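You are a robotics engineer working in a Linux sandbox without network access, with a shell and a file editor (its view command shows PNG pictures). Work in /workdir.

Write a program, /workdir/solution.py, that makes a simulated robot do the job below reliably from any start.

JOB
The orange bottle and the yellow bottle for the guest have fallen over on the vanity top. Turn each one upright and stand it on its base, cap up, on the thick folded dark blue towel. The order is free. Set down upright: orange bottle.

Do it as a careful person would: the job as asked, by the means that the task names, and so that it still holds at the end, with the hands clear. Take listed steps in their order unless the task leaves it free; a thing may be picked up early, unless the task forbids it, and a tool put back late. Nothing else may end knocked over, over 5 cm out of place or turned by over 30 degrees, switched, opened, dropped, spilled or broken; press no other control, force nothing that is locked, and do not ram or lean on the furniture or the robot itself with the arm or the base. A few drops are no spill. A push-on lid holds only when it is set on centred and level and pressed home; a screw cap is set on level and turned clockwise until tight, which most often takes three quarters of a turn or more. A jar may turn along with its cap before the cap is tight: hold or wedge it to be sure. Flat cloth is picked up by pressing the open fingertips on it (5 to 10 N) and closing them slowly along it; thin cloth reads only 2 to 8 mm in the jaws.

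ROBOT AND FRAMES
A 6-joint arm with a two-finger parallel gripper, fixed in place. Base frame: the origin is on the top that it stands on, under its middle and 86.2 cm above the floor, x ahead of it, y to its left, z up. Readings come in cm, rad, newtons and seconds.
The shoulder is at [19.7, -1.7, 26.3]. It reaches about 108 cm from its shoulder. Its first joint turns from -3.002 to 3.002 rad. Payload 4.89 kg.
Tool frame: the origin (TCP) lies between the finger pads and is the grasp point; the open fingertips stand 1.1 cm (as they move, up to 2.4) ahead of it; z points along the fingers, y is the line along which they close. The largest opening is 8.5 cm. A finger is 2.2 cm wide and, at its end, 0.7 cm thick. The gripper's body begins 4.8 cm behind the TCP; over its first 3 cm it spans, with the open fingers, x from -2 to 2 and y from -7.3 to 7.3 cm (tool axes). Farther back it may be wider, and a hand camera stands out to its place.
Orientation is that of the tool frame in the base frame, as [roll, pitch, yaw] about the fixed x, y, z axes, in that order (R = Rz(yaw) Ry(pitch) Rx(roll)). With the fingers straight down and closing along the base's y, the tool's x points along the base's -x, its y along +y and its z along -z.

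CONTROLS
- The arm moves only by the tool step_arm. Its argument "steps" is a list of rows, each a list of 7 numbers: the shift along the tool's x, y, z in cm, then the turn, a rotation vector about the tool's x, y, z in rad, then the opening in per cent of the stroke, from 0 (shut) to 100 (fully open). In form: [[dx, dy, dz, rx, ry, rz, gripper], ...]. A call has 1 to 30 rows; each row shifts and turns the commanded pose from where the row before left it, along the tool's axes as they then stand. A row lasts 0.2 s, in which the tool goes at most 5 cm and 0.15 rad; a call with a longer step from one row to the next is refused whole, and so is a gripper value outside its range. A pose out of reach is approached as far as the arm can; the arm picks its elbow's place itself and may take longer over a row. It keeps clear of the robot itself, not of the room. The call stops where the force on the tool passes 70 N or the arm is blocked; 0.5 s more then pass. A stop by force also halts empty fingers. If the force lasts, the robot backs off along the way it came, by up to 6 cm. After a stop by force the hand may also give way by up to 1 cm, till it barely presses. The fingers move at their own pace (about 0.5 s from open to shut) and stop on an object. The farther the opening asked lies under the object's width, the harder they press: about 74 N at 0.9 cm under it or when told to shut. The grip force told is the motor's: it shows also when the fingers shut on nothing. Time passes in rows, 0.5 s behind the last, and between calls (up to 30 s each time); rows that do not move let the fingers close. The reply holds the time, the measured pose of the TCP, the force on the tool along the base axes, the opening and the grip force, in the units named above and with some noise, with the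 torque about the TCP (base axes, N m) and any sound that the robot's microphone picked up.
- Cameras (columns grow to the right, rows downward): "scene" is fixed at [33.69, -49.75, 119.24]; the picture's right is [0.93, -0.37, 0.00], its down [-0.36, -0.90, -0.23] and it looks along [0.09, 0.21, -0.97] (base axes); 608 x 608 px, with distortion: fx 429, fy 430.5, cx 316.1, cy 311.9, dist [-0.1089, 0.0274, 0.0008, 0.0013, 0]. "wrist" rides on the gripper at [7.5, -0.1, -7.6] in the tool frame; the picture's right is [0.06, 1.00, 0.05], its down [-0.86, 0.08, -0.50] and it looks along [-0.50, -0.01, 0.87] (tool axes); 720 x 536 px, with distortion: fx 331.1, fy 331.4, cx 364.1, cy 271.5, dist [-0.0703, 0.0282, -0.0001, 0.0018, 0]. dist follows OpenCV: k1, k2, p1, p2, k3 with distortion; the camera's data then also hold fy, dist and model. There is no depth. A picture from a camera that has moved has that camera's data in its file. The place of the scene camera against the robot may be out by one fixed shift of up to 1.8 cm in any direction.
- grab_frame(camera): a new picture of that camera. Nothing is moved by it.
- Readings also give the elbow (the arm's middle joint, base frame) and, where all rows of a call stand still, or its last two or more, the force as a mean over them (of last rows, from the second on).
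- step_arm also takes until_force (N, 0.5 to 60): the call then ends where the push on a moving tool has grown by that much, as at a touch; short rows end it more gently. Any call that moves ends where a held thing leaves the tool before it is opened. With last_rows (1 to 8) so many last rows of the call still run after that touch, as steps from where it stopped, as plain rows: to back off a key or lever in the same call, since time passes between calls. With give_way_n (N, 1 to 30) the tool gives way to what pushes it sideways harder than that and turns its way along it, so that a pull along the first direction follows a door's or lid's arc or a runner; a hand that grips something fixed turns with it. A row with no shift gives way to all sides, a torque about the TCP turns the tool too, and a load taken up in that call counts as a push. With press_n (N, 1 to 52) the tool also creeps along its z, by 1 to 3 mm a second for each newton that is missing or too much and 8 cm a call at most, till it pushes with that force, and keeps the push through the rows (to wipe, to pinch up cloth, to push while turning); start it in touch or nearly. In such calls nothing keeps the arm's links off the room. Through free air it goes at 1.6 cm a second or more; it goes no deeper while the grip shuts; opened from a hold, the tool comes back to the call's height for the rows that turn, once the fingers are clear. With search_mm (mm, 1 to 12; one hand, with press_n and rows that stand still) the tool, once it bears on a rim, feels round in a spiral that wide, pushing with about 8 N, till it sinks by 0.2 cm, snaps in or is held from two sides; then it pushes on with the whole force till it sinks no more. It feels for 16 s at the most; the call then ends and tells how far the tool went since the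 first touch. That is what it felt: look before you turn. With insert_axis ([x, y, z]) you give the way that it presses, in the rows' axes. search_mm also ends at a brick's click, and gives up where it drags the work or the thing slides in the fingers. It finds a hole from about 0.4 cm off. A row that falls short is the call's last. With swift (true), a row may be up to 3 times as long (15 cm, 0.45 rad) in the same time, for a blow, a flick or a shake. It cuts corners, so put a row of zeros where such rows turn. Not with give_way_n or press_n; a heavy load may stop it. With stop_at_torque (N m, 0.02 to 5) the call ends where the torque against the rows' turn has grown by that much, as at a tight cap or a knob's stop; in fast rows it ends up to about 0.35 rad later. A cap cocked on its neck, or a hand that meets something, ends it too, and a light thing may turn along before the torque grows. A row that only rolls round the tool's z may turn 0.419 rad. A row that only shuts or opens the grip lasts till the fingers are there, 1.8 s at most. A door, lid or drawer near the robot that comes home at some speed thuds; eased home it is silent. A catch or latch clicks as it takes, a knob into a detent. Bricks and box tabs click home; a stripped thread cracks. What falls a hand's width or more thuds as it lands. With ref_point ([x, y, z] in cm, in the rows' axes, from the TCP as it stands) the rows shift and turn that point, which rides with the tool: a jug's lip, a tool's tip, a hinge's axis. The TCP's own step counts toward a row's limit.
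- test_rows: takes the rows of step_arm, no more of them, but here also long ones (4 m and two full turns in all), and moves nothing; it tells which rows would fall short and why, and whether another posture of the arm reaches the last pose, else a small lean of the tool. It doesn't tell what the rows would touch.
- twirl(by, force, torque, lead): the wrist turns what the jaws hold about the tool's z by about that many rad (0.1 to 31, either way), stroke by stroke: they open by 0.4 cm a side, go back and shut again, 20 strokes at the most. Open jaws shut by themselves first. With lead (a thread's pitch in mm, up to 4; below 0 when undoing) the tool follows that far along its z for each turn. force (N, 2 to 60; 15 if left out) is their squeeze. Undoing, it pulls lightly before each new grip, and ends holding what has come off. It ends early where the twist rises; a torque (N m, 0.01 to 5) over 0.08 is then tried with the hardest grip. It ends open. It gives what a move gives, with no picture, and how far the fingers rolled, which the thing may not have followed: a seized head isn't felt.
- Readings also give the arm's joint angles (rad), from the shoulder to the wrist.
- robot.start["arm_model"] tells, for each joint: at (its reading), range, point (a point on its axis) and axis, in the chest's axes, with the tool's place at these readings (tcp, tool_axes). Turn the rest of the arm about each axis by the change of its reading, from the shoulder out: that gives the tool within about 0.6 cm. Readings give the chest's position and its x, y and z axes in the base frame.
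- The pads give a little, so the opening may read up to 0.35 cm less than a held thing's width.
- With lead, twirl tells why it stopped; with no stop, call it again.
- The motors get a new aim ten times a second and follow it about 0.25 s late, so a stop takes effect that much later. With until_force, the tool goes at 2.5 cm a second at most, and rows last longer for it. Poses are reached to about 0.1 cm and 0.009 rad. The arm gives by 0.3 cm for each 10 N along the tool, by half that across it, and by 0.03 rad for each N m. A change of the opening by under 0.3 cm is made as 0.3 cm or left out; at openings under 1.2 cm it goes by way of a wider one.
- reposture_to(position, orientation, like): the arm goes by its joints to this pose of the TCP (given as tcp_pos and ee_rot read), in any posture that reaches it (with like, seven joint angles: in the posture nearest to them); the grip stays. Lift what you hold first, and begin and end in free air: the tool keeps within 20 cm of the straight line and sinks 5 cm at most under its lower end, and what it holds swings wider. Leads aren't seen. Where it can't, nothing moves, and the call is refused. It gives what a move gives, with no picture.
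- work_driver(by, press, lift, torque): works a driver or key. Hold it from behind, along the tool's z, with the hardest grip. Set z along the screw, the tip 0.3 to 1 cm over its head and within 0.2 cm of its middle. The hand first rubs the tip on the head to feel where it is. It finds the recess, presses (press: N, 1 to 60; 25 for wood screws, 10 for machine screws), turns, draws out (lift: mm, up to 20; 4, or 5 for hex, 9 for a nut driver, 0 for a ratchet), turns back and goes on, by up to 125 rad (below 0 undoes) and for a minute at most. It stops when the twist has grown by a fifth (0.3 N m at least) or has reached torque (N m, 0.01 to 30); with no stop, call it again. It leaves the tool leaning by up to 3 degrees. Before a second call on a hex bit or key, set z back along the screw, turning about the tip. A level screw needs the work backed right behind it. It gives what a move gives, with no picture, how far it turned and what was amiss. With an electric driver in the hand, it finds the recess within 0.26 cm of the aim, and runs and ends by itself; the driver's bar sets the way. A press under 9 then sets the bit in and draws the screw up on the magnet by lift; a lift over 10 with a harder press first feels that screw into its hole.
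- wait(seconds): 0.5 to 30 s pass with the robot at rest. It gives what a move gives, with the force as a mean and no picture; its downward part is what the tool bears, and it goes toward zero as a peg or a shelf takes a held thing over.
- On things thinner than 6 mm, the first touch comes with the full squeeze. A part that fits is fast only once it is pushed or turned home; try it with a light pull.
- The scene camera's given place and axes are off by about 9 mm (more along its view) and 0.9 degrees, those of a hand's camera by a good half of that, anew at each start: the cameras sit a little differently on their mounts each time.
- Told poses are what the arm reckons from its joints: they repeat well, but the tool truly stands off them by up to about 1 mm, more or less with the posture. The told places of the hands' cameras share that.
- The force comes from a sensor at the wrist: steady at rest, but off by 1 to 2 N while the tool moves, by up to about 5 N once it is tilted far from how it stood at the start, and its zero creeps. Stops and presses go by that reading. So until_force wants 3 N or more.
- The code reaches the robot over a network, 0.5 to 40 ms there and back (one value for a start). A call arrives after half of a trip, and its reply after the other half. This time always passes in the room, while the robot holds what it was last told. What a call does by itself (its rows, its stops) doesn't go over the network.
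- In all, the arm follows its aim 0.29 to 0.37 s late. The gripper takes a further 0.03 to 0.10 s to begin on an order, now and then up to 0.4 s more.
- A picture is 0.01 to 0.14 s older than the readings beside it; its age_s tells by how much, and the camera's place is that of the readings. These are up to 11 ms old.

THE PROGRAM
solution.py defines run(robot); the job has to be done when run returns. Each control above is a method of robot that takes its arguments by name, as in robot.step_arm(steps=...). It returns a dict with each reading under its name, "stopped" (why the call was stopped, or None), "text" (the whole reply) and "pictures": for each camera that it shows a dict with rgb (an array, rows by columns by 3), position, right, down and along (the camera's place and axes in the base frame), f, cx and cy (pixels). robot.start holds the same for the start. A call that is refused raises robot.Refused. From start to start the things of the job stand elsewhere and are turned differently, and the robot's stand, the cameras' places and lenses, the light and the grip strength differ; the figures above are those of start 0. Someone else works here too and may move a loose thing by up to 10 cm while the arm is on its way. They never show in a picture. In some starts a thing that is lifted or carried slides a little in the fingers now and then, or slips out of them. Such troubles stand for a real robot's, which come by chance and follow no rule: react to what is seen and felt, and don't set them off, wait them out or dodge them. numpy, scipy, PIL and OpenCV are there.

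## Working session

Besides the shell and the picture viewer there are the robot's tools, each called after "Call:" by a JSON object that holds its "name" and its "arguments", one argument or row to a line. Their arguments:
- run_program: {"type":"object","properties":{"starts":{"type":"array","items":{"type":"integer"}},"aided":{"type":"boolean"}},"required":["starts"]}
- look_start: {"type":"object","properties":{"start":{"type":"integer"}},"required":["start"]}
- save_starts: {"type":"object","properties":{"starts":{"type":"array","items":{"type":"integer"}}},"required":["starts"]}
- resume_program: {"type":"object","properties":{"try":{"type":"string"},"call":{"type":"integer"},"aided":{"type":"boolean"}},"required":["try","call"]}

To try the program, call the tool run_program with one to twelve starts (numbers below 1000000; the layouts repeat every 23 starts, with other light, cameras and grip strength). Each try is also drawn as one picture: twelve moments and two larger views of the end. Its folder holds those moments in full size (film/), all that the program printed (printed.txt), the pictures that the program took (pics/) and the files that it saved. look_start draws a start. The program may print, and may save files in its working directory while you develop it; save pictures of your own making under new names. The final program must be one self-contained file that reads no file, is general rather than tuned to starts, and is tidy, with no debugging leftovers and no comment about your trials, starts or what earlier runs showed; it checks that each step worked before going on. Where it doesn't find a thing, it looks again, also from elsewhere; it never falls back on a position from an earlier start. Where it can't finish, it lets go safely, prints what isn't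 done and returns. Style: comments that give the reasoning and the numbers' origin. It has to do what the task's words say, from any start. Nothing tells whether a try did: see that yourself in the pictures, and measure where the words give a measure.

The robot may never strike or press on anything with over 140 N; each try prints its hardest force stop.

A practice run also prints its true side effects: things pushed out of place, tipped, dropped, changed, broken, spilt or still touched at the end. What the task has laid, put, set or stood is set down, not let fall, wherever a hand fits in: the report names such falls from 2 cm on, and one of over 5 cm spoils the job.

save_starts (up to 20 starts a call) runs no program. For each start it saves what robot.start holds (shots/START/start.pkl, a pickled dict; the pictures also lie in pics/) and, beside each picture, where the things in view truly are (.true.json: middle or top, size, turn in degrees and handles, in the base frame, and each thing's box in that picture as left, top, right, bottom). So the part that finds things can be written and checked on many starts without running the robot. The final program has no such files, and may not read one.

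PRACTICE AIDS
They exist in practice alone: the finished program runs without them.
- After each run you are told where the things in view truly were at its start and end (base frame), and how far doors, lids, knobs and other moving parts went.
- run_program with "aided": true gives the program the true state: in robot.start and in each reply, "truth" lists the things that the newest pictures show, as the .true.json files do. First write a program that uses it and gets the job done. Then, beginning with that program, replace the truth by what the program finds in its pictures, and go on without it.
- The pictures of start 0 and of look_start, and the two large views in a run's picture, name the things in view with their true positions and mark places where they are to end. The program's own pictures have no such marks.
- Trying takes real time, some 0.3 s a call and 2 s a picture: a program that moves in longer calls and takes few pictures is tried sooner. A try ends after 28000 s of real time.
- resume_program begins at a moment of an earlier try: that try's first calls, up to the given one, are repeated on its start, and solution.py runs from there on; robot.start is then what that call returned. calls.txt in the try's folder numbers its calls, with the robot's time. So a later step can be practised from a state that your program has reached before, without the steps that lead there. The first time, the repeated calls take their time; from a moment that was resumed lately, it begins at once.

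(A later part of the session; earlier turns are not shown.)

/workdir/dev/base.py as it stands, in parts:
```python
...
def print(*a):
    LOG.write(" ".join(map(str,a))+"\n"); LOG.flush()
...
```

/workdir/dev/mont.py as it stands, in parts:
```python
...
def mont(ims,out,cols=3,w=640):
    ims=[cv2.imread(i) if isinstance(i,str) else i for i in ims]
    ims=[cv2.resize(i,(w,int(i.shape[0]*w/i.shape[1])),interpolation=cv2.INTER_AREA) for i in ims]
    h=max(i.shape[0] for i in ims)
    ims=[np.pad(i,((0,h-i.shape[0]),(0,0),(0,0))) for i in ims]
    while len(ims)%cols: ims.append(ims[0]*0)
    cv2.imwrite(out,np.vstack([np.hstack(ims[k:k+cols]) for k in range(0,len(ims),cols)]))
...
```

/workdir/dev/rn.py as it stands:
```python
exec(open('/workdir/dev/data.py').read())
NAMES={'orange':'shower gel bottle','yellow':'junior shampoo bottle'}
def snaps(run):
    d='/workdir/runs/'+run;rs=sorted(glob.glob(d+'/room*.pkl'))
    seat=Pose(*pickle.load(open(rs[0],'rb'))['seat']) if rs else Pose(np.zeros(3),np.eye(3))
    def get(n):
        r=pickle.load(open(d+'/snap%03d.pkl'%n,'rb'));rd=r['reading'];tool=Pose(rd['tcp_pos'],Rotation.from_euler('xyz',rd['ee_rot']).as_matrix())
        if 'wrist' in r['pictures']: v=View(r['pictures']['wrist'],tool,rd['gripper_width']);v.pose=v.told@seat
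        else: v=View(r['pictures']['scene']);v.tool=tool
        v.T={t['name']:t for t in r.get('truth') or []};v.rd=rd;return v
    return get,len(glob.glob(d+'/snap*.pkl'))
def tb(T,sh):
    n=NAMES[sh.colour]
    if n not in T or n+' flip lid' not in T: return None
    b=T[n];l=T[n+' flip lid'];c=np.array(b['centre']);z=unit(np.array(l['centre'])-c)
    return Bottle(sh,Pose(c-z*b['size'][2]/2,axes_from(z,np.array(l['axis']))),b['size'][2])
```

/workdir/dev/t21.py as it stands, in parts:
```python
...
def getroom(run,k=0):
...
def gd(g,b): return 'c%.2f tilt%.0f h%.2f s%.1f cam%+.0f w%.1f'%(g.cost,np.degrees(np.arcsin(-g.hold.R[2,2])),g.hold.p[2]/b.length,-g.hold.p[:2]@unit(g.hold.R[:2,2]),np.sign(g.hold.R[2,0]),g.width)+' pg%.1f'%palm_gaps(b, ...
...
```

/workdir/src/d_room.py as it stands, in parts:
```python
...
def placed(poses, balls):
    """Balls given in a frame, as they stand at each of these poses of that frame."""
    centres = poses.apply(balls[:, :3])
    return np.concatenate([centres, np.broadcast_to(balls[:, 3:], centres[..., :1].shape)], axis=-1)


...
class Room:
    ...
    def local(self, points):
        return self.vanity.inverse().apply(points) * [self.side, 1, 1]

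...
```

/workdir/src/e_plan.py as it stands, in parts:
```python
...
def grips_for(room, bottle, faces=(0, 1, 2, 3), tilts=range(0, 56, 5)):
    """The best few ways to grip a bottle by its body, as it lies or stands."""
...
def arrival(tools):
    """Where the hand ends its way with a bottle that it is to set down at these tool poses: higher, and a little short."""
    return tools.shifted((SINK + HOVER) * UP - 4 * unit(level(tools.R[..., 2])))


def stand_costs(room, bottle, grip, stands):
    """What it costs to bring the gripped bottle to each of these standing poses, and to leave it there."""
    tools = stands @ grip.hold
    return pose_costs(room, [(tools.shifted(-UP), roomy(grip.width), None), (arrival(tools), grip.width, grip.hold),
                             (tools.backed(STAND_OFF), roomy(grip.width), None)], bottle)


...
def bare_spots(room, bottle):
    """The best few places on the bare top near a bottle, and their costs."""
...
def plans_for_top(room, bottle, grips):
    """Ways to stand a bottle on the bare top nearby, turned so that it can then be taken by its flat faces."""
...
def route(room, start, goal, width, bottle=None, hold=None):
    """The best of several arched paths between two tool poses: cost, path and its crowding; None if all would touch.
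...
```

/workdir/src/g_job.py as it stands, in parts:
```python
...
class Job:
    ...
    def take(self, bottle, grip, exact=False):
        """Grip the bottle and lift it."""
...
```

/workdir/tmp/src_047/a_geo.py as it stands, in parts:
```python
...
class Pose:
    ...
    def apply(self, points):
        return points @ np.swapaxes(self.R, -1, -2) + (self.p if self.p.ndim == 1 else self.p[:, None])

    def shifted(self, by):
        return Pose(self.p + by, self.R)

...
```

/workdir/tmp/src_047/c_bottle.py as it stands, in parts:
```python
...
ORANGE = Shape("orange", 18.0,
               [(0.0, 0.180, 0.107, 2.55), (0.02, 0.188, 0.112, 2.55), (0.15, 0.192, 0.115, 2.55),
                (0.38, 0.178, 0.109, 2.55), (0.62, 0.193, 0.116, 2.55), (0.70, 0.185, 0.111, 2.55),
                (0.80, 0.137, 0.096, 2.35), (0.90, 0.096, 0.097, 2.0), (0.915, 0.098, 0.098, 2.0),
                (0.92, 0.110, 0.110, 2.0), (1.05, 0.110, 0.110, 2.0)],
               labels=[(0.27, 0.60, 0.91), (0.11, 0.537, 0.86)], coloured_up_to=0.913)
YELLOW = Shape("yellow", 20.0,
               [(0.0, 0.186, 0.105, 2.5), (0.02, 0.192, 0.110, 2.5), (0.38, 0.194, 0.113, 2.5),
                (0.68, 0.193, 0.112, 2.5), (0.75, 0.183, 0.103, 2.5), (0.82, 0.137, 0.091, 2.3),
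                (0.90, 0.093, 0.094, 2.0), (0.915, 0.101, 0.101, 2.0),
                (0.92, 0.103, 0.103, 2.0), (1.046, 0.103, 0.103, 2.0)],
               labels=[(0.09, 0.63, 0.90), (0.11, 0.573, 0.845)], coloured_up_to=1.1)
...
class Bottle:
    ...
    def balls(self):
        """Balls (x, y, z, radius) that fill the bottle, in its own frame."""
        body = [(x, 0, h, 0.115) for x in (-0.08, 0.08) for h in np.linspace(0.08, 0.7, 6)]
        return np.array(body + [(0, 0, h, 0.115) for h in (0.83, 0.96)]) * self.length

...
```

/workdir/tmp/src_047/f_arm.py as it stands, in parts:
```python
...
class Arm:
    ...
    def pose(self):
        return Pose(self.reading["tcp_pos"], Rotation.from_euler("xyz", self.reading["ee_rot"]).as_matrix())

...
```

Call:
{"name": "run_program", "arguments": {
  "starts": [46,2024,2035,2016,2338,1032,2343,2038]
}}

```text
start 46: the program ran to its end; ended at 475 s after 269 calls; force stops 0; side effects: none; picture: runs/051_start46/film.png
truly, at the start (base frame, cm): shower gel bottle middle [52.4, -10.0, 3.3], turned -82.0 degrees; folded hand towel middle [81.7, 4.5, 2.5]; junior shampoo bottle middle [17.4, -23.6, 2.1], turned -11.0 degrees; box of gauze pads middle [46.7, 8.0, 5.4], turned 86.0 degrees
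truly, at the end (base frame, cm): shower gel bottle middle [78.5, 4.9, 12.0], turned -31.0 degrees; folded hand towel middle [81.8, 4.5, 2.1]; junior shampoo bottle middle [83.9, 1.7, 12.7], turned -110.0 degrees; junior shampoo bottle flip lid middle [82.1, 1.5, 23.3], turned to -0.0 degrees (shut 0.0, open 150.0); shower gel bottle flip lid middle [78.9, 4.9, 21.6], turned to -0.0 degrees (shut 0.0, open 150.0); face cloth middle [74.5, -31.9, 0.2], its own corners [[59.9, -46.8, 1.0], [89.4, -47.1, 0.3], [89.0, -16.8, 0.2], [59.0, -17.8, 0.3]], 100% lying open; measuring jug middle [104.1, -28.8, 7.6], turned -148.0 degrees
truly, parts that move: left mirror door turns from 0 (shut) to 105 (open) degrees: 0 at the start, 0 to 0 on the way, 0 at the end; shower gel bottle flip lid turns from 0 (shut) to 150 (open) degrees: 0 at the start, 0 to 0 on the way, -0 at the end; junior shampoo bottle flip lid turns from 0 (shut) to 150 (open) degrees: 0 at the start, 0 to 0 on the way, -0 at the end; hair dryer switch slides from 0 (shut) to 19 (open) mm: 0.2 at the start, 0.2 to 0.2 on the way, 0.2 at the end; right mirror door turns from 0 (shut) to 105 (open) degrees: 0 at the start, 0 to 0 on the way, 0 at the end; top left vanity drawer slides from 0 (shut) to 654 (open) mm: 0 at the start, 0 to 0 on the way, 0 at the end

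start 2024: the program ran to its end; ended at 1215 s after 681 calls; force stops 0; side effects: spare shampoo on the floor; scrubbing brush was pushed out of place; picture: runs/051_start2024/film.png
truly, at the start (base frame, cm): shower gel bottle middle [56.9, -10.0, 3.3], turned -90.0 degrees; folded hand towel middle [81.7, 4.6, 2.5]; junior shampoo bottle middle [17.4, -26.8, 2.1], turned 32.0 degrees; box of gauze pads middle [47.1, 7.4, 5.4], turned 86.0 degrees; shower gel bottle flip lid middle [66.5, -9.7, 3.3], turned to 0.0 degrees (shut 0.0, open 150.0); scrubbing brush middle [35.8, -13.0, 4.3], turned 91.0 degrees
truly, at the end (base frame, cm): shower gel bottle middle [77.3, 0.5, 12.0], turned 48.0 degrees; folded hand towel middle [82.0, 4.8, 2.0]; junior shampoo bottle middle [105.2, 66.2, -89.3], turned -87.0 degrees; box of gauze pads middle [47.1, 7.4, 5.4], turned 86.0 degrees; scrubbing brush middle [32.5, -5.3, 4.3], turned 78.0 degrees
truly, parts that move: shower gel bottle flip lid turns from 0 (shut) to 150 (open) degrees: 0 at the start, 0 to 21.1 on the way, 20.4 at the end; left mirror door turns from 0 (shut) to 105 (open) degrees: 0 at the start, 0 to 0 on the way, 0 at the end; junior shampoo bottle flip lid turns from 0 (shut) to 150 (open) degrees: 0 at the start, 0 to 150 on the way, 150 at the end; hair dryer switch slides from 0 (shut) to 19 (open) mm: 0.3 at the start, 0.3 to 0.3 on the way, 0.3 at the end; right mirror door turns from 0 (shut) to 105 (open) degrees: 0 at the start, 0 to 0 on the way, 0 at the end; top left vanity drawer slides from 0 (shut) to 654 (open) mm: 0 at the start, 0 to 0 on the way, 0 at the end
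Not done: the yellow bottle was not seen to stand on the towel (it or the towel was not found).

start 2035: the program ran to its end; ended at 317 s after 169 calls; force stops 0; side effects: none; picture: runs/051_start2035/film.png
truly, at the start (base frame, cm): shower gel bottle middle [38.3, -14.6, 2.5], turned 91.0 degrees; folded hand towel middle [59.2, -9.5, 1.5]; junior shampoo bottle middle [5.4, -25.0, 16.6], turned -2.0 degrees; shower gel bottle flip lid middle [47.6, -14.9, 2.5], turned to -0.0 degrees (shut 0.0, open 150.0); face cloth middle [58.9, -34.4, -0.6], its own corners [[45.1, -47.4, -0.4], [71.0, -48.6, -0.5], [72.5, -21.7, -0.6], [45.8, -21.2, -0.4]], 100% lying open; toilet roll middle [33.6, -34.5, 3.8], turned -112.0 degrees; scrubbing brush middle [25.5, -15.9, 3.1], turned 88.0 degrees; measuring jug middle [85.1, -25.5, 6.0], turned -152.0 degrees; wide-tooth comb middle [40.4, -47.0, -0.5], turned 0.0 degrees
truly, at the end (base frame, cm): shower gel bottle middle [60.8, -12.0, 10.8], turned 134.0 degrees; folded hand towel middle [59.1, -9.5, 1.1]; junior shampoo bottle middle [56.8, -7.2, 11.7], turned 43.0 degrees; junior shampoo bottle flip lid middle [57.1, -7.4, 22.1], turned to -0.0 degrees (shut 0.0, open 150.0); shower gel bottle flip lid middle [60.7, -11.6, 20.2], turned to -0.0 degrees (shut 0.0, open 150.0)
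truly, parts that move: shower gel bottle flip lid turns from 0 (shut) to 150 (open) degrees: -0 at the start, -0 to -0 on the way, -0 at the end; left mirror door turns from 0 (shut) to 105 (open) degrees: 0 at the start, 0 to 0 on the way, 0 at the end; spray bottle trigger turns from 0 (shut) to 20 (open) degrees: -0 at the start, -0 to -0 on the way, -0 at the end; right mirror door turns from 0 (shut) to 105 (open) degrees: 0 at the start, 0 to 0 on the way, 0 at the end; junior shampoo bottle flip lid turns from 0 (shut) to 150 (open) degrees: -0 at the start, -0 to -0 on the way, -0 at the end; hair dryer switch slides from 0 (shut) to 17 (open) mm: -0 at the start, -0 to -0 on the way, -0 at the end; toothbrush button slides from 0 (shut) to 1 (open) mm: -0 at the start, -0 to -0 on the way, -0 at the end

start 2016: the program ran to its end; ended at 1554 s after 888 calls; force stops 0; side effects: none; picture: runs/051_start2016/film.png
truly, at the start (base frame, cm): shower gel bottle middle [42.4, -9.8, 3.0], turned -86.0 degrees; folded hand towel middle [67.0, 0.7, 2.3]; junior shampoo bottle middle [4.9, -19.0, 12.7], turned 0.0 degrees; right mirror door middle [34.4, -45.4, 60.1], turned to 0.0 degrees (shut 0.0, open 105.0); junior shampoo bottle flip lid middle [5.0, -10.3, 15.4], turned to -0.0 degrees (shut 0.0, open 150.0); scrubbing brush middle [22.5, -12.8, 3.9], turned 97.0 degrees; tissue middle [21.4, -48.2, 3.2], its own corners [[13.2, -53.5, 2.6], [30.4, -52.1, 2.6], [30.1, -48.8, 6.3], [12.9, -50.2, 6.4]], 54% lying open; hair dryer middle [7.5, -30.9, 2.7], turned 0.0 degrees; hair dryer switch middle [3.6, -32.7, 4.3], slid to -0.0 (shut 0.0, open 1.7); box middle [21.4, -48.7, 2.3], turned 5.0 degrees; wide-tooth comb middle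 [39.7, -42.6, 0.3], turned 2.0 degrees; brush head middle [-13.8, -47.9, 18.4], turned 1.0 degrees
truly, at the end (base frame, cm): shower gel bottle middle [71.4, 0.2, 10.5], turned 94.0 degrees; folded hand towel middle [66.9, 0.5, 1.8]; junior shampoo bottle middle [66.0, -0.7, 11.4], turned -169.0 degrees; junior shampoo bottle flip lid middle [66.6, -0.5, 20.5], turned to -0.0 degrees (shut 0.0, open 150.0); shower gel bottle flip lid middle [70.9, 0.8, 18.8], turned to -0.0 degrees (shut 0.0, open 150.0); box of bandages middle [32.4, 6.0, 4.8], turned -120.0 degrees
truly, parts that move: right mirror door turns from 0 (shut) to 105 (open) degrees: 0 at the start, 0 to 0 on the way, 0 at the end; junior shampoo bottle flip lid turns from 0 (shut) to 150 (open) degrees: -0 at the start, -0 to -0 on the way, -0 at the end; hair dryer switch slides from 0 (shut) to 17 (open) mm: -0 at the start, -0 to -0 on the way, -0 at the end; spray bottle trigger turns from 0 (shut) to 20 (open) degrees: -0 at the start, -0 to -0 on the way, -0 at the end; left mirror door turns from 0 (shut) to 105 (open) degrees: 0 at the start, 0 to 0 on the way, 0 at the end; shower gel bottle flip lid turns from 0 (shut) to 150 (open) degrees: 0 at the start, 0 to 7.2 on the way, -0 at the end; top left vanity drawer slides from 0 (shut) to 570 (open) mm: 0 at the start, 0 to 0 on the way, 0 at the end; second left vanity drawer slides from 0 (shut) to 570 (open) mm: 0 at the start, 0 to 0 on the way, 0 at the end

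start 2338: the program ran to its end; ended at 1569 s after 840 calls; force stops 0; side effects: scrubbing brush was pushed out of place; picture: runs/051_start2338/film.png
truly, at the start (base frame, cm): shower gel bottle middle [38.5, -10.6, 3.0], turned 95.0 degrees; folded hand towel middle [66.9, 0.7, 2.3]; junior shampoo bottle middle [6.2, -20.6, 11.9], turned -11.0 degrees
truly, at the end (base frame, cm): shower gel bottle middle [67.3, -1.5, 10.7], turned 110.0 degrees; folded hand towel middle [66.8, 0.7, 1.9]; junior shampoo bottle middle [65.5, 3.9, 11.4], turned -163.0 degrees; junior shampoo bottle flip lid middle [65.8, 4.3, 20.5], turned to -0.0 degrees (shut 0.0, open 150.0); shower gel bottle flip lid middle [67.5, -0.5, 18.9], turned to -0.0 degrees (shut 0.0, open 150.0)
truly, parts that move: left mirror door turns from 0 (shut) to 105 (open) degrees: 0 at the start, 0 to 0 on the way, -0 at the end; spray bottle trigger turns from 0 (shut) to 20 (open) degrees: -0 at the start, -0 to -0 on the way, -0 at the end; shower gel bottle flip lid turns from 0 (shut) to 150 (open) degrees: 0 at the start, 0 to 0 on the way, -0 at the end; right mirror door turns from 0 (shut) to 105 (open) degrees: 0 at the start, 0 to 0 on the way, 0 at the end; junior shampoo bottle flip lid turns from 0 (shut) to 150 (open) degrees: 0 at the start, 0 to 0.1 on the way, -0 at the end; hair dryer switch slides from 0 (shut) to 17 (open) mm: -0 at the start, -0 to -0 on the way, -0 at the end; toothbrush button slides from 0 (shut) to 1 (open) mm: -0 at the start, -0 to -0 on the way, -0 at the end; top left vanity drawer slides from 0 (shut) to 570 (open) mm: 0 at the start, 0 to 0 on the way, 0 at the end

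start 1032: the program ran to its end; ended at 1895 s after 1081 calls; force stops 0; side effects: none; picture: runs/051_start1032/film.png
truly, at the start (base frame, cm): shower gel bottle middle [44.2, -8.7, 3.0], turned -85.0 degrees; folded hand towel middle [76.1, -0.1, 2.2]; junior shampoo bottle middle [10.5, -18.3, 12.0], turned -18.0 degrees; lid middle [45.3, 10.1, 13.7], turned 99.0 degrees; hair spray can middle [45.3, 10.1, 7.3], turned 99.0 degrees
truly, at the end (base frame, cm): shower gel bottle middle [43.8, -14.2, 1.9], turned 47.0 degrees; folded hand towel middle [76.1, -0.1, 2.2]; junior shampoo bottle middle [58.2, -4.1, 1.9], turned 150.0 degrees; junior shampoo bottle flip lid middle [53.4, -12.5, 1.9], turned to 0.0 degrees (shut 0.0, open 150.0); lid middle [45.3, 10.1, 13.7], turned 99.0 degrees; hair spray can middle [45.3, 10.1, 7.3], turned 99.0 degrees; shower gel bottle flip lid middle [50.2, -20.2, 2.0], turned to 0.0 degrees (shut 0.0, open 150.0); face cloth middle [62.5, -28.1, 0.1], its own corners [[50.0, -42.0, 0.8], [77.0, -40.6, 0.2], [74.1, -13.3, 0.1], [47.3, -17.3, 0.0]], 99% lying open; measuring jug middle [86.2, -22.6, 6.8], turned -125.0 degrees; scrubbing brush middle [26.0, -12.3, 3.9], turned 99.0 degrees; soap pump middle [40.2, -32.8, 17.3], slid to -0.0 (shut 0.0, open 1.3); soap dispenser middle [39.7, -33.9, 7.4], turned -28.0 degrees; wide-tooth comb middle [44.9, -43.1, 0.2], turned 10.0 degrees
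truly, parts that move: left mirror door turns from 0 (shut) to 105 (open) degrees: 0 at the start, 0 to 0 on the way, 0 at the end; spray bottle trigger turns from 0 (shut) to 20 (open) degrees: -0 at the start, -0 to -0 on the way, -0 at the end; soap pump slides from 0 (shut) to 13 (open) mm: -0 at the start, -0 to -0 on the way, -0 at the end; shower gel bottle flip lid turns from 0 (shut) to 150 (open) degrees: 0 at the start, 0 to 0 on the way, 0 at the end; right mirror door turns from 0 (shut) to 105 (open) degrees: 0 at the start, 0 to 0 on the way, 0 at the end; junior shampoo bottle flip lid turns from 0 (shut) to 150 (open) degrees: 0 at the start, 0 to 0 on the way, 0 at the end; hair dryer switch slides from 0 (shut) to 17 (open) mm: -0 at the start, -0 to -0 on the way, -0 at the end; top left vanity drawer slides from 0 (shut) to 594 (open) mm: 0 at the start, 0 to 0 on the way, 0 at the end
Not done: the yellow bottle was not seen to stand on the towel (the yellow bottle has slipped out of the fingers).
Not done: the orange bottle was not seen to stand on the towel (the yellow bottle has slipped out of the fingers).

start 2343: the program ran to its end; ended at 582 s after 320 calls; force stops 0; side effects: none; picture: runs/051_start2343/film.png
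truly, at the start (base frame, cm): shower gel bottle middle [38.7, -9.1, 3.0], turned -89.0 degrees; folded hand towel middle [76.0, -0.1, 2.2]; junior shampoo bottle middle [8.8, -27.1, 9.0], turned -6.0 degrees; lid middle [34.0, 9.4, 13.7], turned 99.0 degrees; shower gel bottle flip lid middle [47.5, -8.6, 3.0], turned to 0.0 degrees (shut 0.0, open 150.0); hair spray can middle [34.0, 9.4, 7.3], turned 99.0 degrees; scrubbing brush middle [27.2, -12.2, 3.9], turned 93.0 degrees; plunger middle [38.1, -31.3, 20.6], turned 162.0 degrees
truly, at the end (base frame, cm): shower gel bottle middle [75.9, 1.9, 10.9], turned -48.0 degrees; folded hand towel middle [76.1, -0.1, 1.9]; junior shampoo bottle middle [79.2, -2.5, 11.6], turned -140.0 degrees; junior shampoo bottle flip lid middle [78.9, -2.6, 21.3], turned to -0.0 degrees (shut 0.0, open 150.0); shower gel bottle flip lid middle [76.5, 1.4, 19.6], turned to -0.0 degrees (shut 0.0, open 150.0); measuring jug middle [86.2, -22.6, 6.8], turned -125.0 degrees; face cloth middle [63.0, -27.9, 0.1], its own corners [[49.9, -42.0, 1.2], [76.9, -41.1, 0.2], [75.6, -13.6, 0.1], [48.4, -15.7, 0.3]], 100% lying open; left mirror door middle [76.2, -43.9, 62.5], turned to 0.0 degrees (shut 0.0, open 105.0); sponge middle [101.9, -14.9, 1.4]
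truly, parts that move: shower gel bottle flip lid turns from 0 (shut) to 150 (open) degrees: 0 at the start, 0 to 0 on the way, -0 at the end; left mirror door turns from 0 (shut) to 105 (open) degrees: 0 at the start, 0 to 0 on the way, 0 at the end; spray bottle trigger turns from 0 (shut) to 20 (open) degrees: -0 at the start, -0 to -0 on the way, -0 at the end; right mirror door turns from 0 (shut) to 105 (open) degrees: 0 at the start, 0 to 0 on the way, 0 at the end; junior shampoo bottle flip lid turns from 0 (shut) to 150 (open) degrees: -0 at the start, -0 to 0.1 on the way, -0 at the end; hair dryer switch slides from 0 (shut) to 17 (open) mm: -0 at the start, -0 to -0 on the way, -0 at the end; top left vanity drawer slides from 0 (shut) to 594 (open) mm: 0 at the start, 0 to 0 on the way, 0 at the end; toothbrush button slides from 0 (shut) to 1 (open) mm: -0 at the start, -0 to -0 on the way, -0 at the end

start 2038: the program ran to its end; ended at 298 s after 175 calls; force stops 0; side effects: none; picture: runs/051_start2038/film.png
truly, at the start (base frame, cm): shower gel bottle middle [50.0, -23.3, 2.3], turned 50.0 degrees; folded hand towel middle [28.8, -20.3, 1.5]; junior shampoo bottle middle [91.7, -41.0, 16.7], turned 140.0 degrees; left mirror door middle [53.7, 22.6, 63.9], turned to 0.0 degrees (shut 0.0, open 105.0); bath salts lid middle [68.1, 17.8, 7.0], turned 167.0 degrees; lid middle [50.6, 28.5, 3.8], turned -9.0 degrees; bath salts jar middle [68.1, 17.8, 3.3], turned 167.0 degrees; face cloth middle [52.6, 1.1, -0.7], its own corners [[72.6, 3.2, -0.2], [51.1, 21.0, -0.6], [33.0, -1.0, -0.7], [55.2, -18.4, -0.5]], 100% lying open; spray bottle middle [40.7, 33.7, 12.5], turned 30.0 degrees; body butter jar middle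 [50.6, 28.5, 1.5], turned -9.0 degrees; measuring jug middle [30.0, 12.1, 6.3], turned -21.0 degrees; right mirror door middle [82.9, -1.5, 63.9], turned to 0.0 degrees (shut 0.0, open 105.0); teaspoon middle [79.6, 6.8, -0.3], turned 135.0 degrees; wide-tooth comb middle [76.8, -0.3, -0.6], turned 143.0 degrees; lid middle [30.4, 44.8, 19.2], turned -40.0 degrees
truly, at the end (base frame, cm): shower gel bottle middle [28.3, -22.2, 10.6], turned 92.0 degrees; folded hand towel middle [28.9, -20.3, 1.2]; junior shampoo bottle middle [28.4, -16.4, 11.5], turned 2.0 degrees; junior shampoo bottle flip lid middle [28.5, -16.4, 21.7], turned to -0.0 degrees (shut 0.0, open 150.0); shower gel bottle flip lid middle [28.2, -21.9, 19.7], turned to -0.0 degrees (shut 0.0, open 150.0); measuring jug middle [30.0, 12.1, 6.3], turned -21.0 degrees; face cloth middle [52.6, 1.1, -0.7], its own corners [[72.6, 3.2, -0.2], [51.1, 21.0, -0.6], [33.0, -1.0, -0.7], [55.2, -18.4, -0.5]], 100% lying open; spray bottle trigger middle [37.5, 31.9, 21.5], turned to -0.0 degrees (shut 0.0, open 20.0)
truly, parts that move: left mirror door turns from 0 (shut) to 105 (open) degrees: 0 at the start, 0 to 0 on the way, 0 at the end; right mirror door turns from 0 (shut) to 105 (open) degrees: 0 at the start, 0 to 0 on the way, 0 at the end; shower gel bottle flip lid turns from 0 (shut) to 150 (open) degrees: 0 at the start, 0 to 0 on the way, -0 at the end; junior shampoo bottle flip lid turns from 0 (shut) to 150 (open) degrees: -0 at the start, -0 to -0 on the way, -0 at the end; hair dryer switch slides from 0 (shut) to 18 (open) mm: -0 at the start, -0 to -0 on the way, -0 at the end; toothbrush button slides from 0 (shut) to 2 (open) mm: -0 at the start, -0 to -0 on the way, -0 at the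 end; top left vanity drawer slides from 0 (shut) to 615 (open) mm: 0 at the start, 0 to 0 on the way, 0 at the end; second left vanity drawer slides from 0 (shut) to 615 (open) mm: 0 at the start, 0 to 0 on the way, 0 at the end
```

```bash
cd /workdir; cat > dev/e.sh <<'E'
#!/bin/bash
cd /workdir; python dev/ew.py "$@" | sed -E 's/ uv \[[^]]*\]//; s/.the bottle slid too far in the fingers.\)/SLID/g; s/(\.~\S+)( \1)+/\1/g; s/.the (.)[a-z]+ bottle has slipped out of the fingers.\)/\1OUT/g; s/.the (.)[a-z]+ bottle is not where it was.\)/\1GONE/g; s/ LOOK recover OK/ R/g; s/tilt([-0-9]+)\.0 h0(\...)0 s(\S+)0 cam(.)1 w (...)./t\1 h\2 s\3 c\4 w\5/; s/stand_//g; s/\.~//g; s/ +/ /g'
E
chmod +x dev/e.sh; dev/e.sh 051_start1032 | head -16 | cut -c1-150;  dev/e.sh 051_start2016 | cut -c1-130 | head -32; dev/e.sh 051_start2024 | cut -c1-150
```

```text
== 051_start1032 
 35.1 1.46 t-10 h.42 s1.2 c+ w7.0 . !!81.9 'as the bottle now sits in the fingers, the arm has no room to set (0,-0.2,11.5,-0.6) put_down OK R 
 150.3 0.70 t-20 h.42 s0.4 c+ w7.0 (-0,0.3,-0.7,-1) on_top OK 
 209.8 0.26 t-10 h.42 s0.4 c+ w7.0 (0,0.3,0,-0.8) (0.1,-0.1,-0.1,-1) on_top OK 
 254.7 0.17 t-10 h.42 s0.4 c+ w7.0 LEFT !!270.0 yOUT R 
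 292.5 0.22 t-10 h.42 s0.4 c+ w7.0 (0,0,0.5,-0.9) on_top OK 
 343.1 0.22 t-10 h.42 s0.4 c+ w7.0 . (0,0,-1.4) (0.3,-0.2,-0.8,-0.6) on_top OK 
 386.0 0.15 t-10 h.42 s0.4 c+ w7.0 . . . on_top OK 
 429.9 0.12 t-10 h.42 s0.4 c+ w7.0 LEFT !!445.5 yOUT R 
 467.4 0.23 t-10 h.42 s0.4 c+ w7.0 . . . on_top OK 
 517.9 0.23 t-10 h.42 s0.4 c+ w7.0 LEFT !!533.8 yOUT R 
 555.8 0.24 t-10 h.42 s0.4 c+ w7.1 !!571.4 "the hand ended 2.9 cm short of its goal (stopped in row 13: the fo R 
 592.4 0.31 t-20 h.42 s0.4 c+ w7.0 . . . on_top OK 
 644.3 0.20 t-10 h.42 s0.4 c+ w7.0 LEFT !!659.6 yOUT R 
 681.6 0.30 t-20 h.42 s0.4 c+ w7.1 LEFT !!702.9 yOUT R 
 724.8 0.24 t-10 h.42 s0.4 c+ w7.1 LEFT !!745.2 yOUT R 
== 051_start2016 
 35.1 0.88 t10 h.42 s0.8 c+ w6.7 . . . on_top OK 
 118.4 0.10 t0 h.42 s0.4 c- w6.7 . . . on_top OK 
 168.2 0.03 t0 h.42 s0.4 c+ w6.7 . . . on_top OK 
 221.1 0.04 t0 h.42 s0.4 c- w6.7 . . . on_top OK 
 271.1 0.01 t0 h.42 s0.0 c+ w6.7 . (0.2,0.1,3.4) (0.1,-0.4,5.8) on_top OK 
 325.1 0.04 t0 h.42 s0.4 c+ w6.7 . . . on_top OK 
 368.9 0.04 t0 h.42 s0.4 c+ w6.6 . . LEFT !!395.3 yOUT R 
 417.8 0.03 t0 h.42 s0.4 c- w6.6 LEFT !!441.8 yOUT R 
 464.0 0.03 t0 h.42 s0.4 c+ w6.6 . . . on_top OK 
 515.6 0.03 t0 h.42 s0.4 c+ w6.6 (0.1,0.2,-0.3) on_top OK 
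 559.1 0.03 t0 h.42 s0.4 c+ w6.6 (-0,-0.6,5.7) LEFT !!590.8 yOUT R 
 613.0 0.06 t0 h.42 s0.4 c+ w6.6 . . . on_top OK 
 664.8 0.03 t0 h.42 s0.4 c+ w6.6 . LEFT !!685.0 yOUT R 
 707.6 0.57 t40 h.48 s0.8 c+ w6.6 (0.1,0,0.7) (0.1,-0,3.3) on_top OK 
 766.8 0.03 t20 h.42 s0.4 c+ w3.4 . . . on_top OK 
 823.9 1.05 t40 h.67 s0.0 c+ w3.8 . (0.5,0.7,-0) LOOK first OK 
 913.6 0.55 t30 h.67 s-0.8 c+ w3.5 (0.7,1.1,0) !!930.7 'as the bottle now sits in the fingers, the arm has no room to set (0.7,1.1
 968.0 0.30 t-10 h.42 s0.8 c- w5.7 LEFT !!1002.9 oOUT R 
 1024.5 0.31 t-10 h.42 s0.8 c- w5.7 . (-0.2,0.1,2.3) on_top OK 
 1093.2 0.45 t10 h.42 s0.4 c+ w5.7 . . . on_top OK LOOK shut_lid OK 
 1187.1 0.57 t30 h.67 s-0.8 c+ w3.6 . (0.2,0.7,-0) LOOK second OK 
 1276.4 0.23 t30 h.42 s0.4 c+ w6.6 . (0.4,-0,-1.1) on_top OK 
 1335.5 0.66 t30 h.67 s-0.4 c+ w3.5 . (0.1,0.7,-0) LOOK first OK 
 1456.5 0.24 t20 h.67 s-0.8 c+ w3.8 . . . (-0.1,0.3,-0.1) LOOK second OK
== 051_start2024 
 35.9 1.99 t-10 h.42 s0.8 c+ w7.8 (0.2,-0.3,-6.4) on_top OK 
 105.0 1.62 t0 h.42 s0.0 c+ w7.8 (0.1,0,-2.2,-0.7) LEFT !!132.1 yOUT R 
 152.7 1.64 t-10 h.42 s0.0 c- w7.8 !!168.9 yGONE R 
 191.8 2.08 t40 h.42 s0.8 c- w7.8 . (1.2,-0,0.8) on_top OK 
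 251.3 0.21 t20 h.48 s0.8 c+ w4.1 (-0.5,-2.4,5.6,-1.4) !!286.1 SLID R 
 310.4 0.21 t20 h.48 s0.8 c+ w4.1 . (3,1.9,-5.1) !!365.2 oGONE R 
 382.7 1.15 t40 h.72 s0.0 c+ w4.5 LEFT (2.4,-3.1,4.2) !!417.8 SLID R 
 438.0 1.15 t40 h.72 s0.0 c+ w4.5 . LEFT (4.4,3.6,1.2) (5.1,4,1.3) !!489.7 'the bottle did not come down on the towel') (5.1,4,1.3) put_down OK R 
 540.0 2.93 t-10 h.42 s0.0 c- w7.8 LEFT !!591.8 yOUT R 
 616.3 1.68 t-10 h.42 s0.0 c+ w7.8 . LEFT !!677.0 yOUT R 
 698.5 2.09 t30 h.42 s0.4 c- w7.8 . (0,0,-1.3) !!760.0 'the hand ended 1.8 cm short of its goal (not stopped)') R LOOK shut_lid OK 
 820.1 1.14 t40 h.72 s0.0 c+ w4.4 . (0.6,0.9,-0.5) LOOK first OK 
 914.2 0.17 t15 h.67 s-0.4 c+ w4.4 . . . . LOOK first OK 
 1009.1 0.58 t30 h.67 s-0.8 c+ w4.1 . . . . LOOK None second OK None None None
```

```bash
cd /workdir && cat > /tmp/q.py <<'E'
exec(open('dev/t21.py').read().split("if __name__")[0])
ims=[]
for run,k in(('051_start2016',1),('051_start1032',1),('051_start2024',1),('051_start2338',0)):
    r=getroom(run,k);Y=r.bottles[YELLOW]
    sp,c=bare_spots(r,Y);print(run,Y.middle,[(*s[:2].round().tolist(),round(float(x),1)) for s,x in zip(sp,c)])
    P=plans_for_top(r,Y,grips_for(r,Y))
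    for c,g,st in P[:2]:
        R=route(r,g.take.shifted(g.lift),arrival(st@g.hold),g.width,Y,g.hold);print('   plan %.2f'%c,gd(g,Y),st.p,'stand %.2f'%stand_costs(r,Y,g,st)[0],R and '%.2f'%R[0])
    im=np.full((80*4,130*4,3),255,np.uint8);px=lambda p:(((r.local(p)[...,:2]+[20,10])*4).astype(int))
    T=np.kron(r.tops.T[:,:130],np.ones((4,4)));im[T>0]=np.stack([200-6*T[T>0]]*3,1).clip(0,255)
    for s in r.bare: cv2.circle(im,px(s[:3]),int(s[3]/2.5),(0,160,0),-1)
    for b in r.bottles.values():
        for q in placed(b.pose,b.balls()): cv2.circle(im,px(q[:3]),int(q[3]*4),(0,120,255) if b.shape is ORANGE else (0,220,220),-1)
    cv2.polylines(im,[px(r.towel.pose.apply(np.array([[1,1,0],[1,-1,0],[-1,-1,0],[-1,1,0]])*[*r.towel.half,0]))],True,(255,0,0),2);ims.append(im)
mont(ims,'tmp/a.png',2,520)
E
python /tmp/q.py
```

```text
051_start2016 [ 31.82 -31.11   1.9 ] [(32.0, -30.0, 0.0), (36.0, -26.0, 0.1), (26.0, -32.0, 0.2), (38.0, -32.0, 0.4), (20.0, -34.0, 0.6), (34.0, -20.0, 0.6), (28.0, -26.0, 0.7), (46.0, 4.0, 0.9)]
   plan 1.86 c0.57 tilt40 h0.48 s0.8 cam+1 w6.6 pg1.7 [ 34.17 -20.01  -0.01] stand 0.61 0.79
   plan 1.97 c0.13 tilt40 h0.42 s0.8 cam-1 w6.6 pg1.7 [ 34.17 -20.01  -0.01] stand 1.16 0.33
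051_start1032 [51.94  3.63  1.88] [(57.0, -4.0, 0.1), (61.0, -0.0, 0.6), (30.0, -30.0, 0.7), (61.0, -8.0, 0.7), (34.0, -26.0, 0.8), (39.0, -1.0, 0.9), (61.0, 6.0, 0.9), (94.0, -2.0, 1.0)]
   plan 3.13 c2.49 tilt30 h0.48 s0.8 cam+1 w7.1 pg2.4 [57.22 -4.38 -0.09] stand 0.20 0.54
   plan 3.16 c2.59 tilt40 h0.48 s0.4 cam-1 w7.1 pg1.2 [57.22 -4.38 -0.09] stand 0.03 0.96
051_start2024 [ 46.27 -27.48   2.15] [(49.0, -28.0, 0.0), (43.0, -30.0, 0.1), (48.0, -22.0, 0.1), (37.0, -32.0, 0.2), (53.0, -32.0, 0.2), (31.0, -32.0, 0.2), (47.0, -34.0, 0.5), (55.0, -26.0, 0.5)]
   plan 4.10 c3.01 tilt45 h0.54 s0.8 cam-1 w7.8 pg1.2 [ 48.45 -21.62   0.04] stand 0.81 2.16
   plan 4.11 c3.13 tilt50 h0.48 s1.6 cam-1 w7.8 pg1.8 [ 48.45 -21.62   0.04] stand 0.70 2.06
051_start2338 [  6.47 -20.37  12.01] [(36.0, -24.0, 0.6), (23.0, -31.0, 0.6), (52.0, -8.0, 0.9), (30.0, -25.0, 1.0), (39.0, -30.0, 1.1), (48.0, -4.0, 1.2), (17.0, -31.0, 1.2), (44.0, 2.0, 1.2)]
   plan 14.30 c2.00 tilt0 h0.34 s1.6 cam+1 w6.7 pg4.5 [43.98  1.66  0.2 ] stand 10.50 2.18
   plan 19.80 c2.00 tilt0 h0.34 s1.6 cam+1 w6.7 pg4.5 [43.98  1.66  0.2 ] stand 10.74 2.23
```

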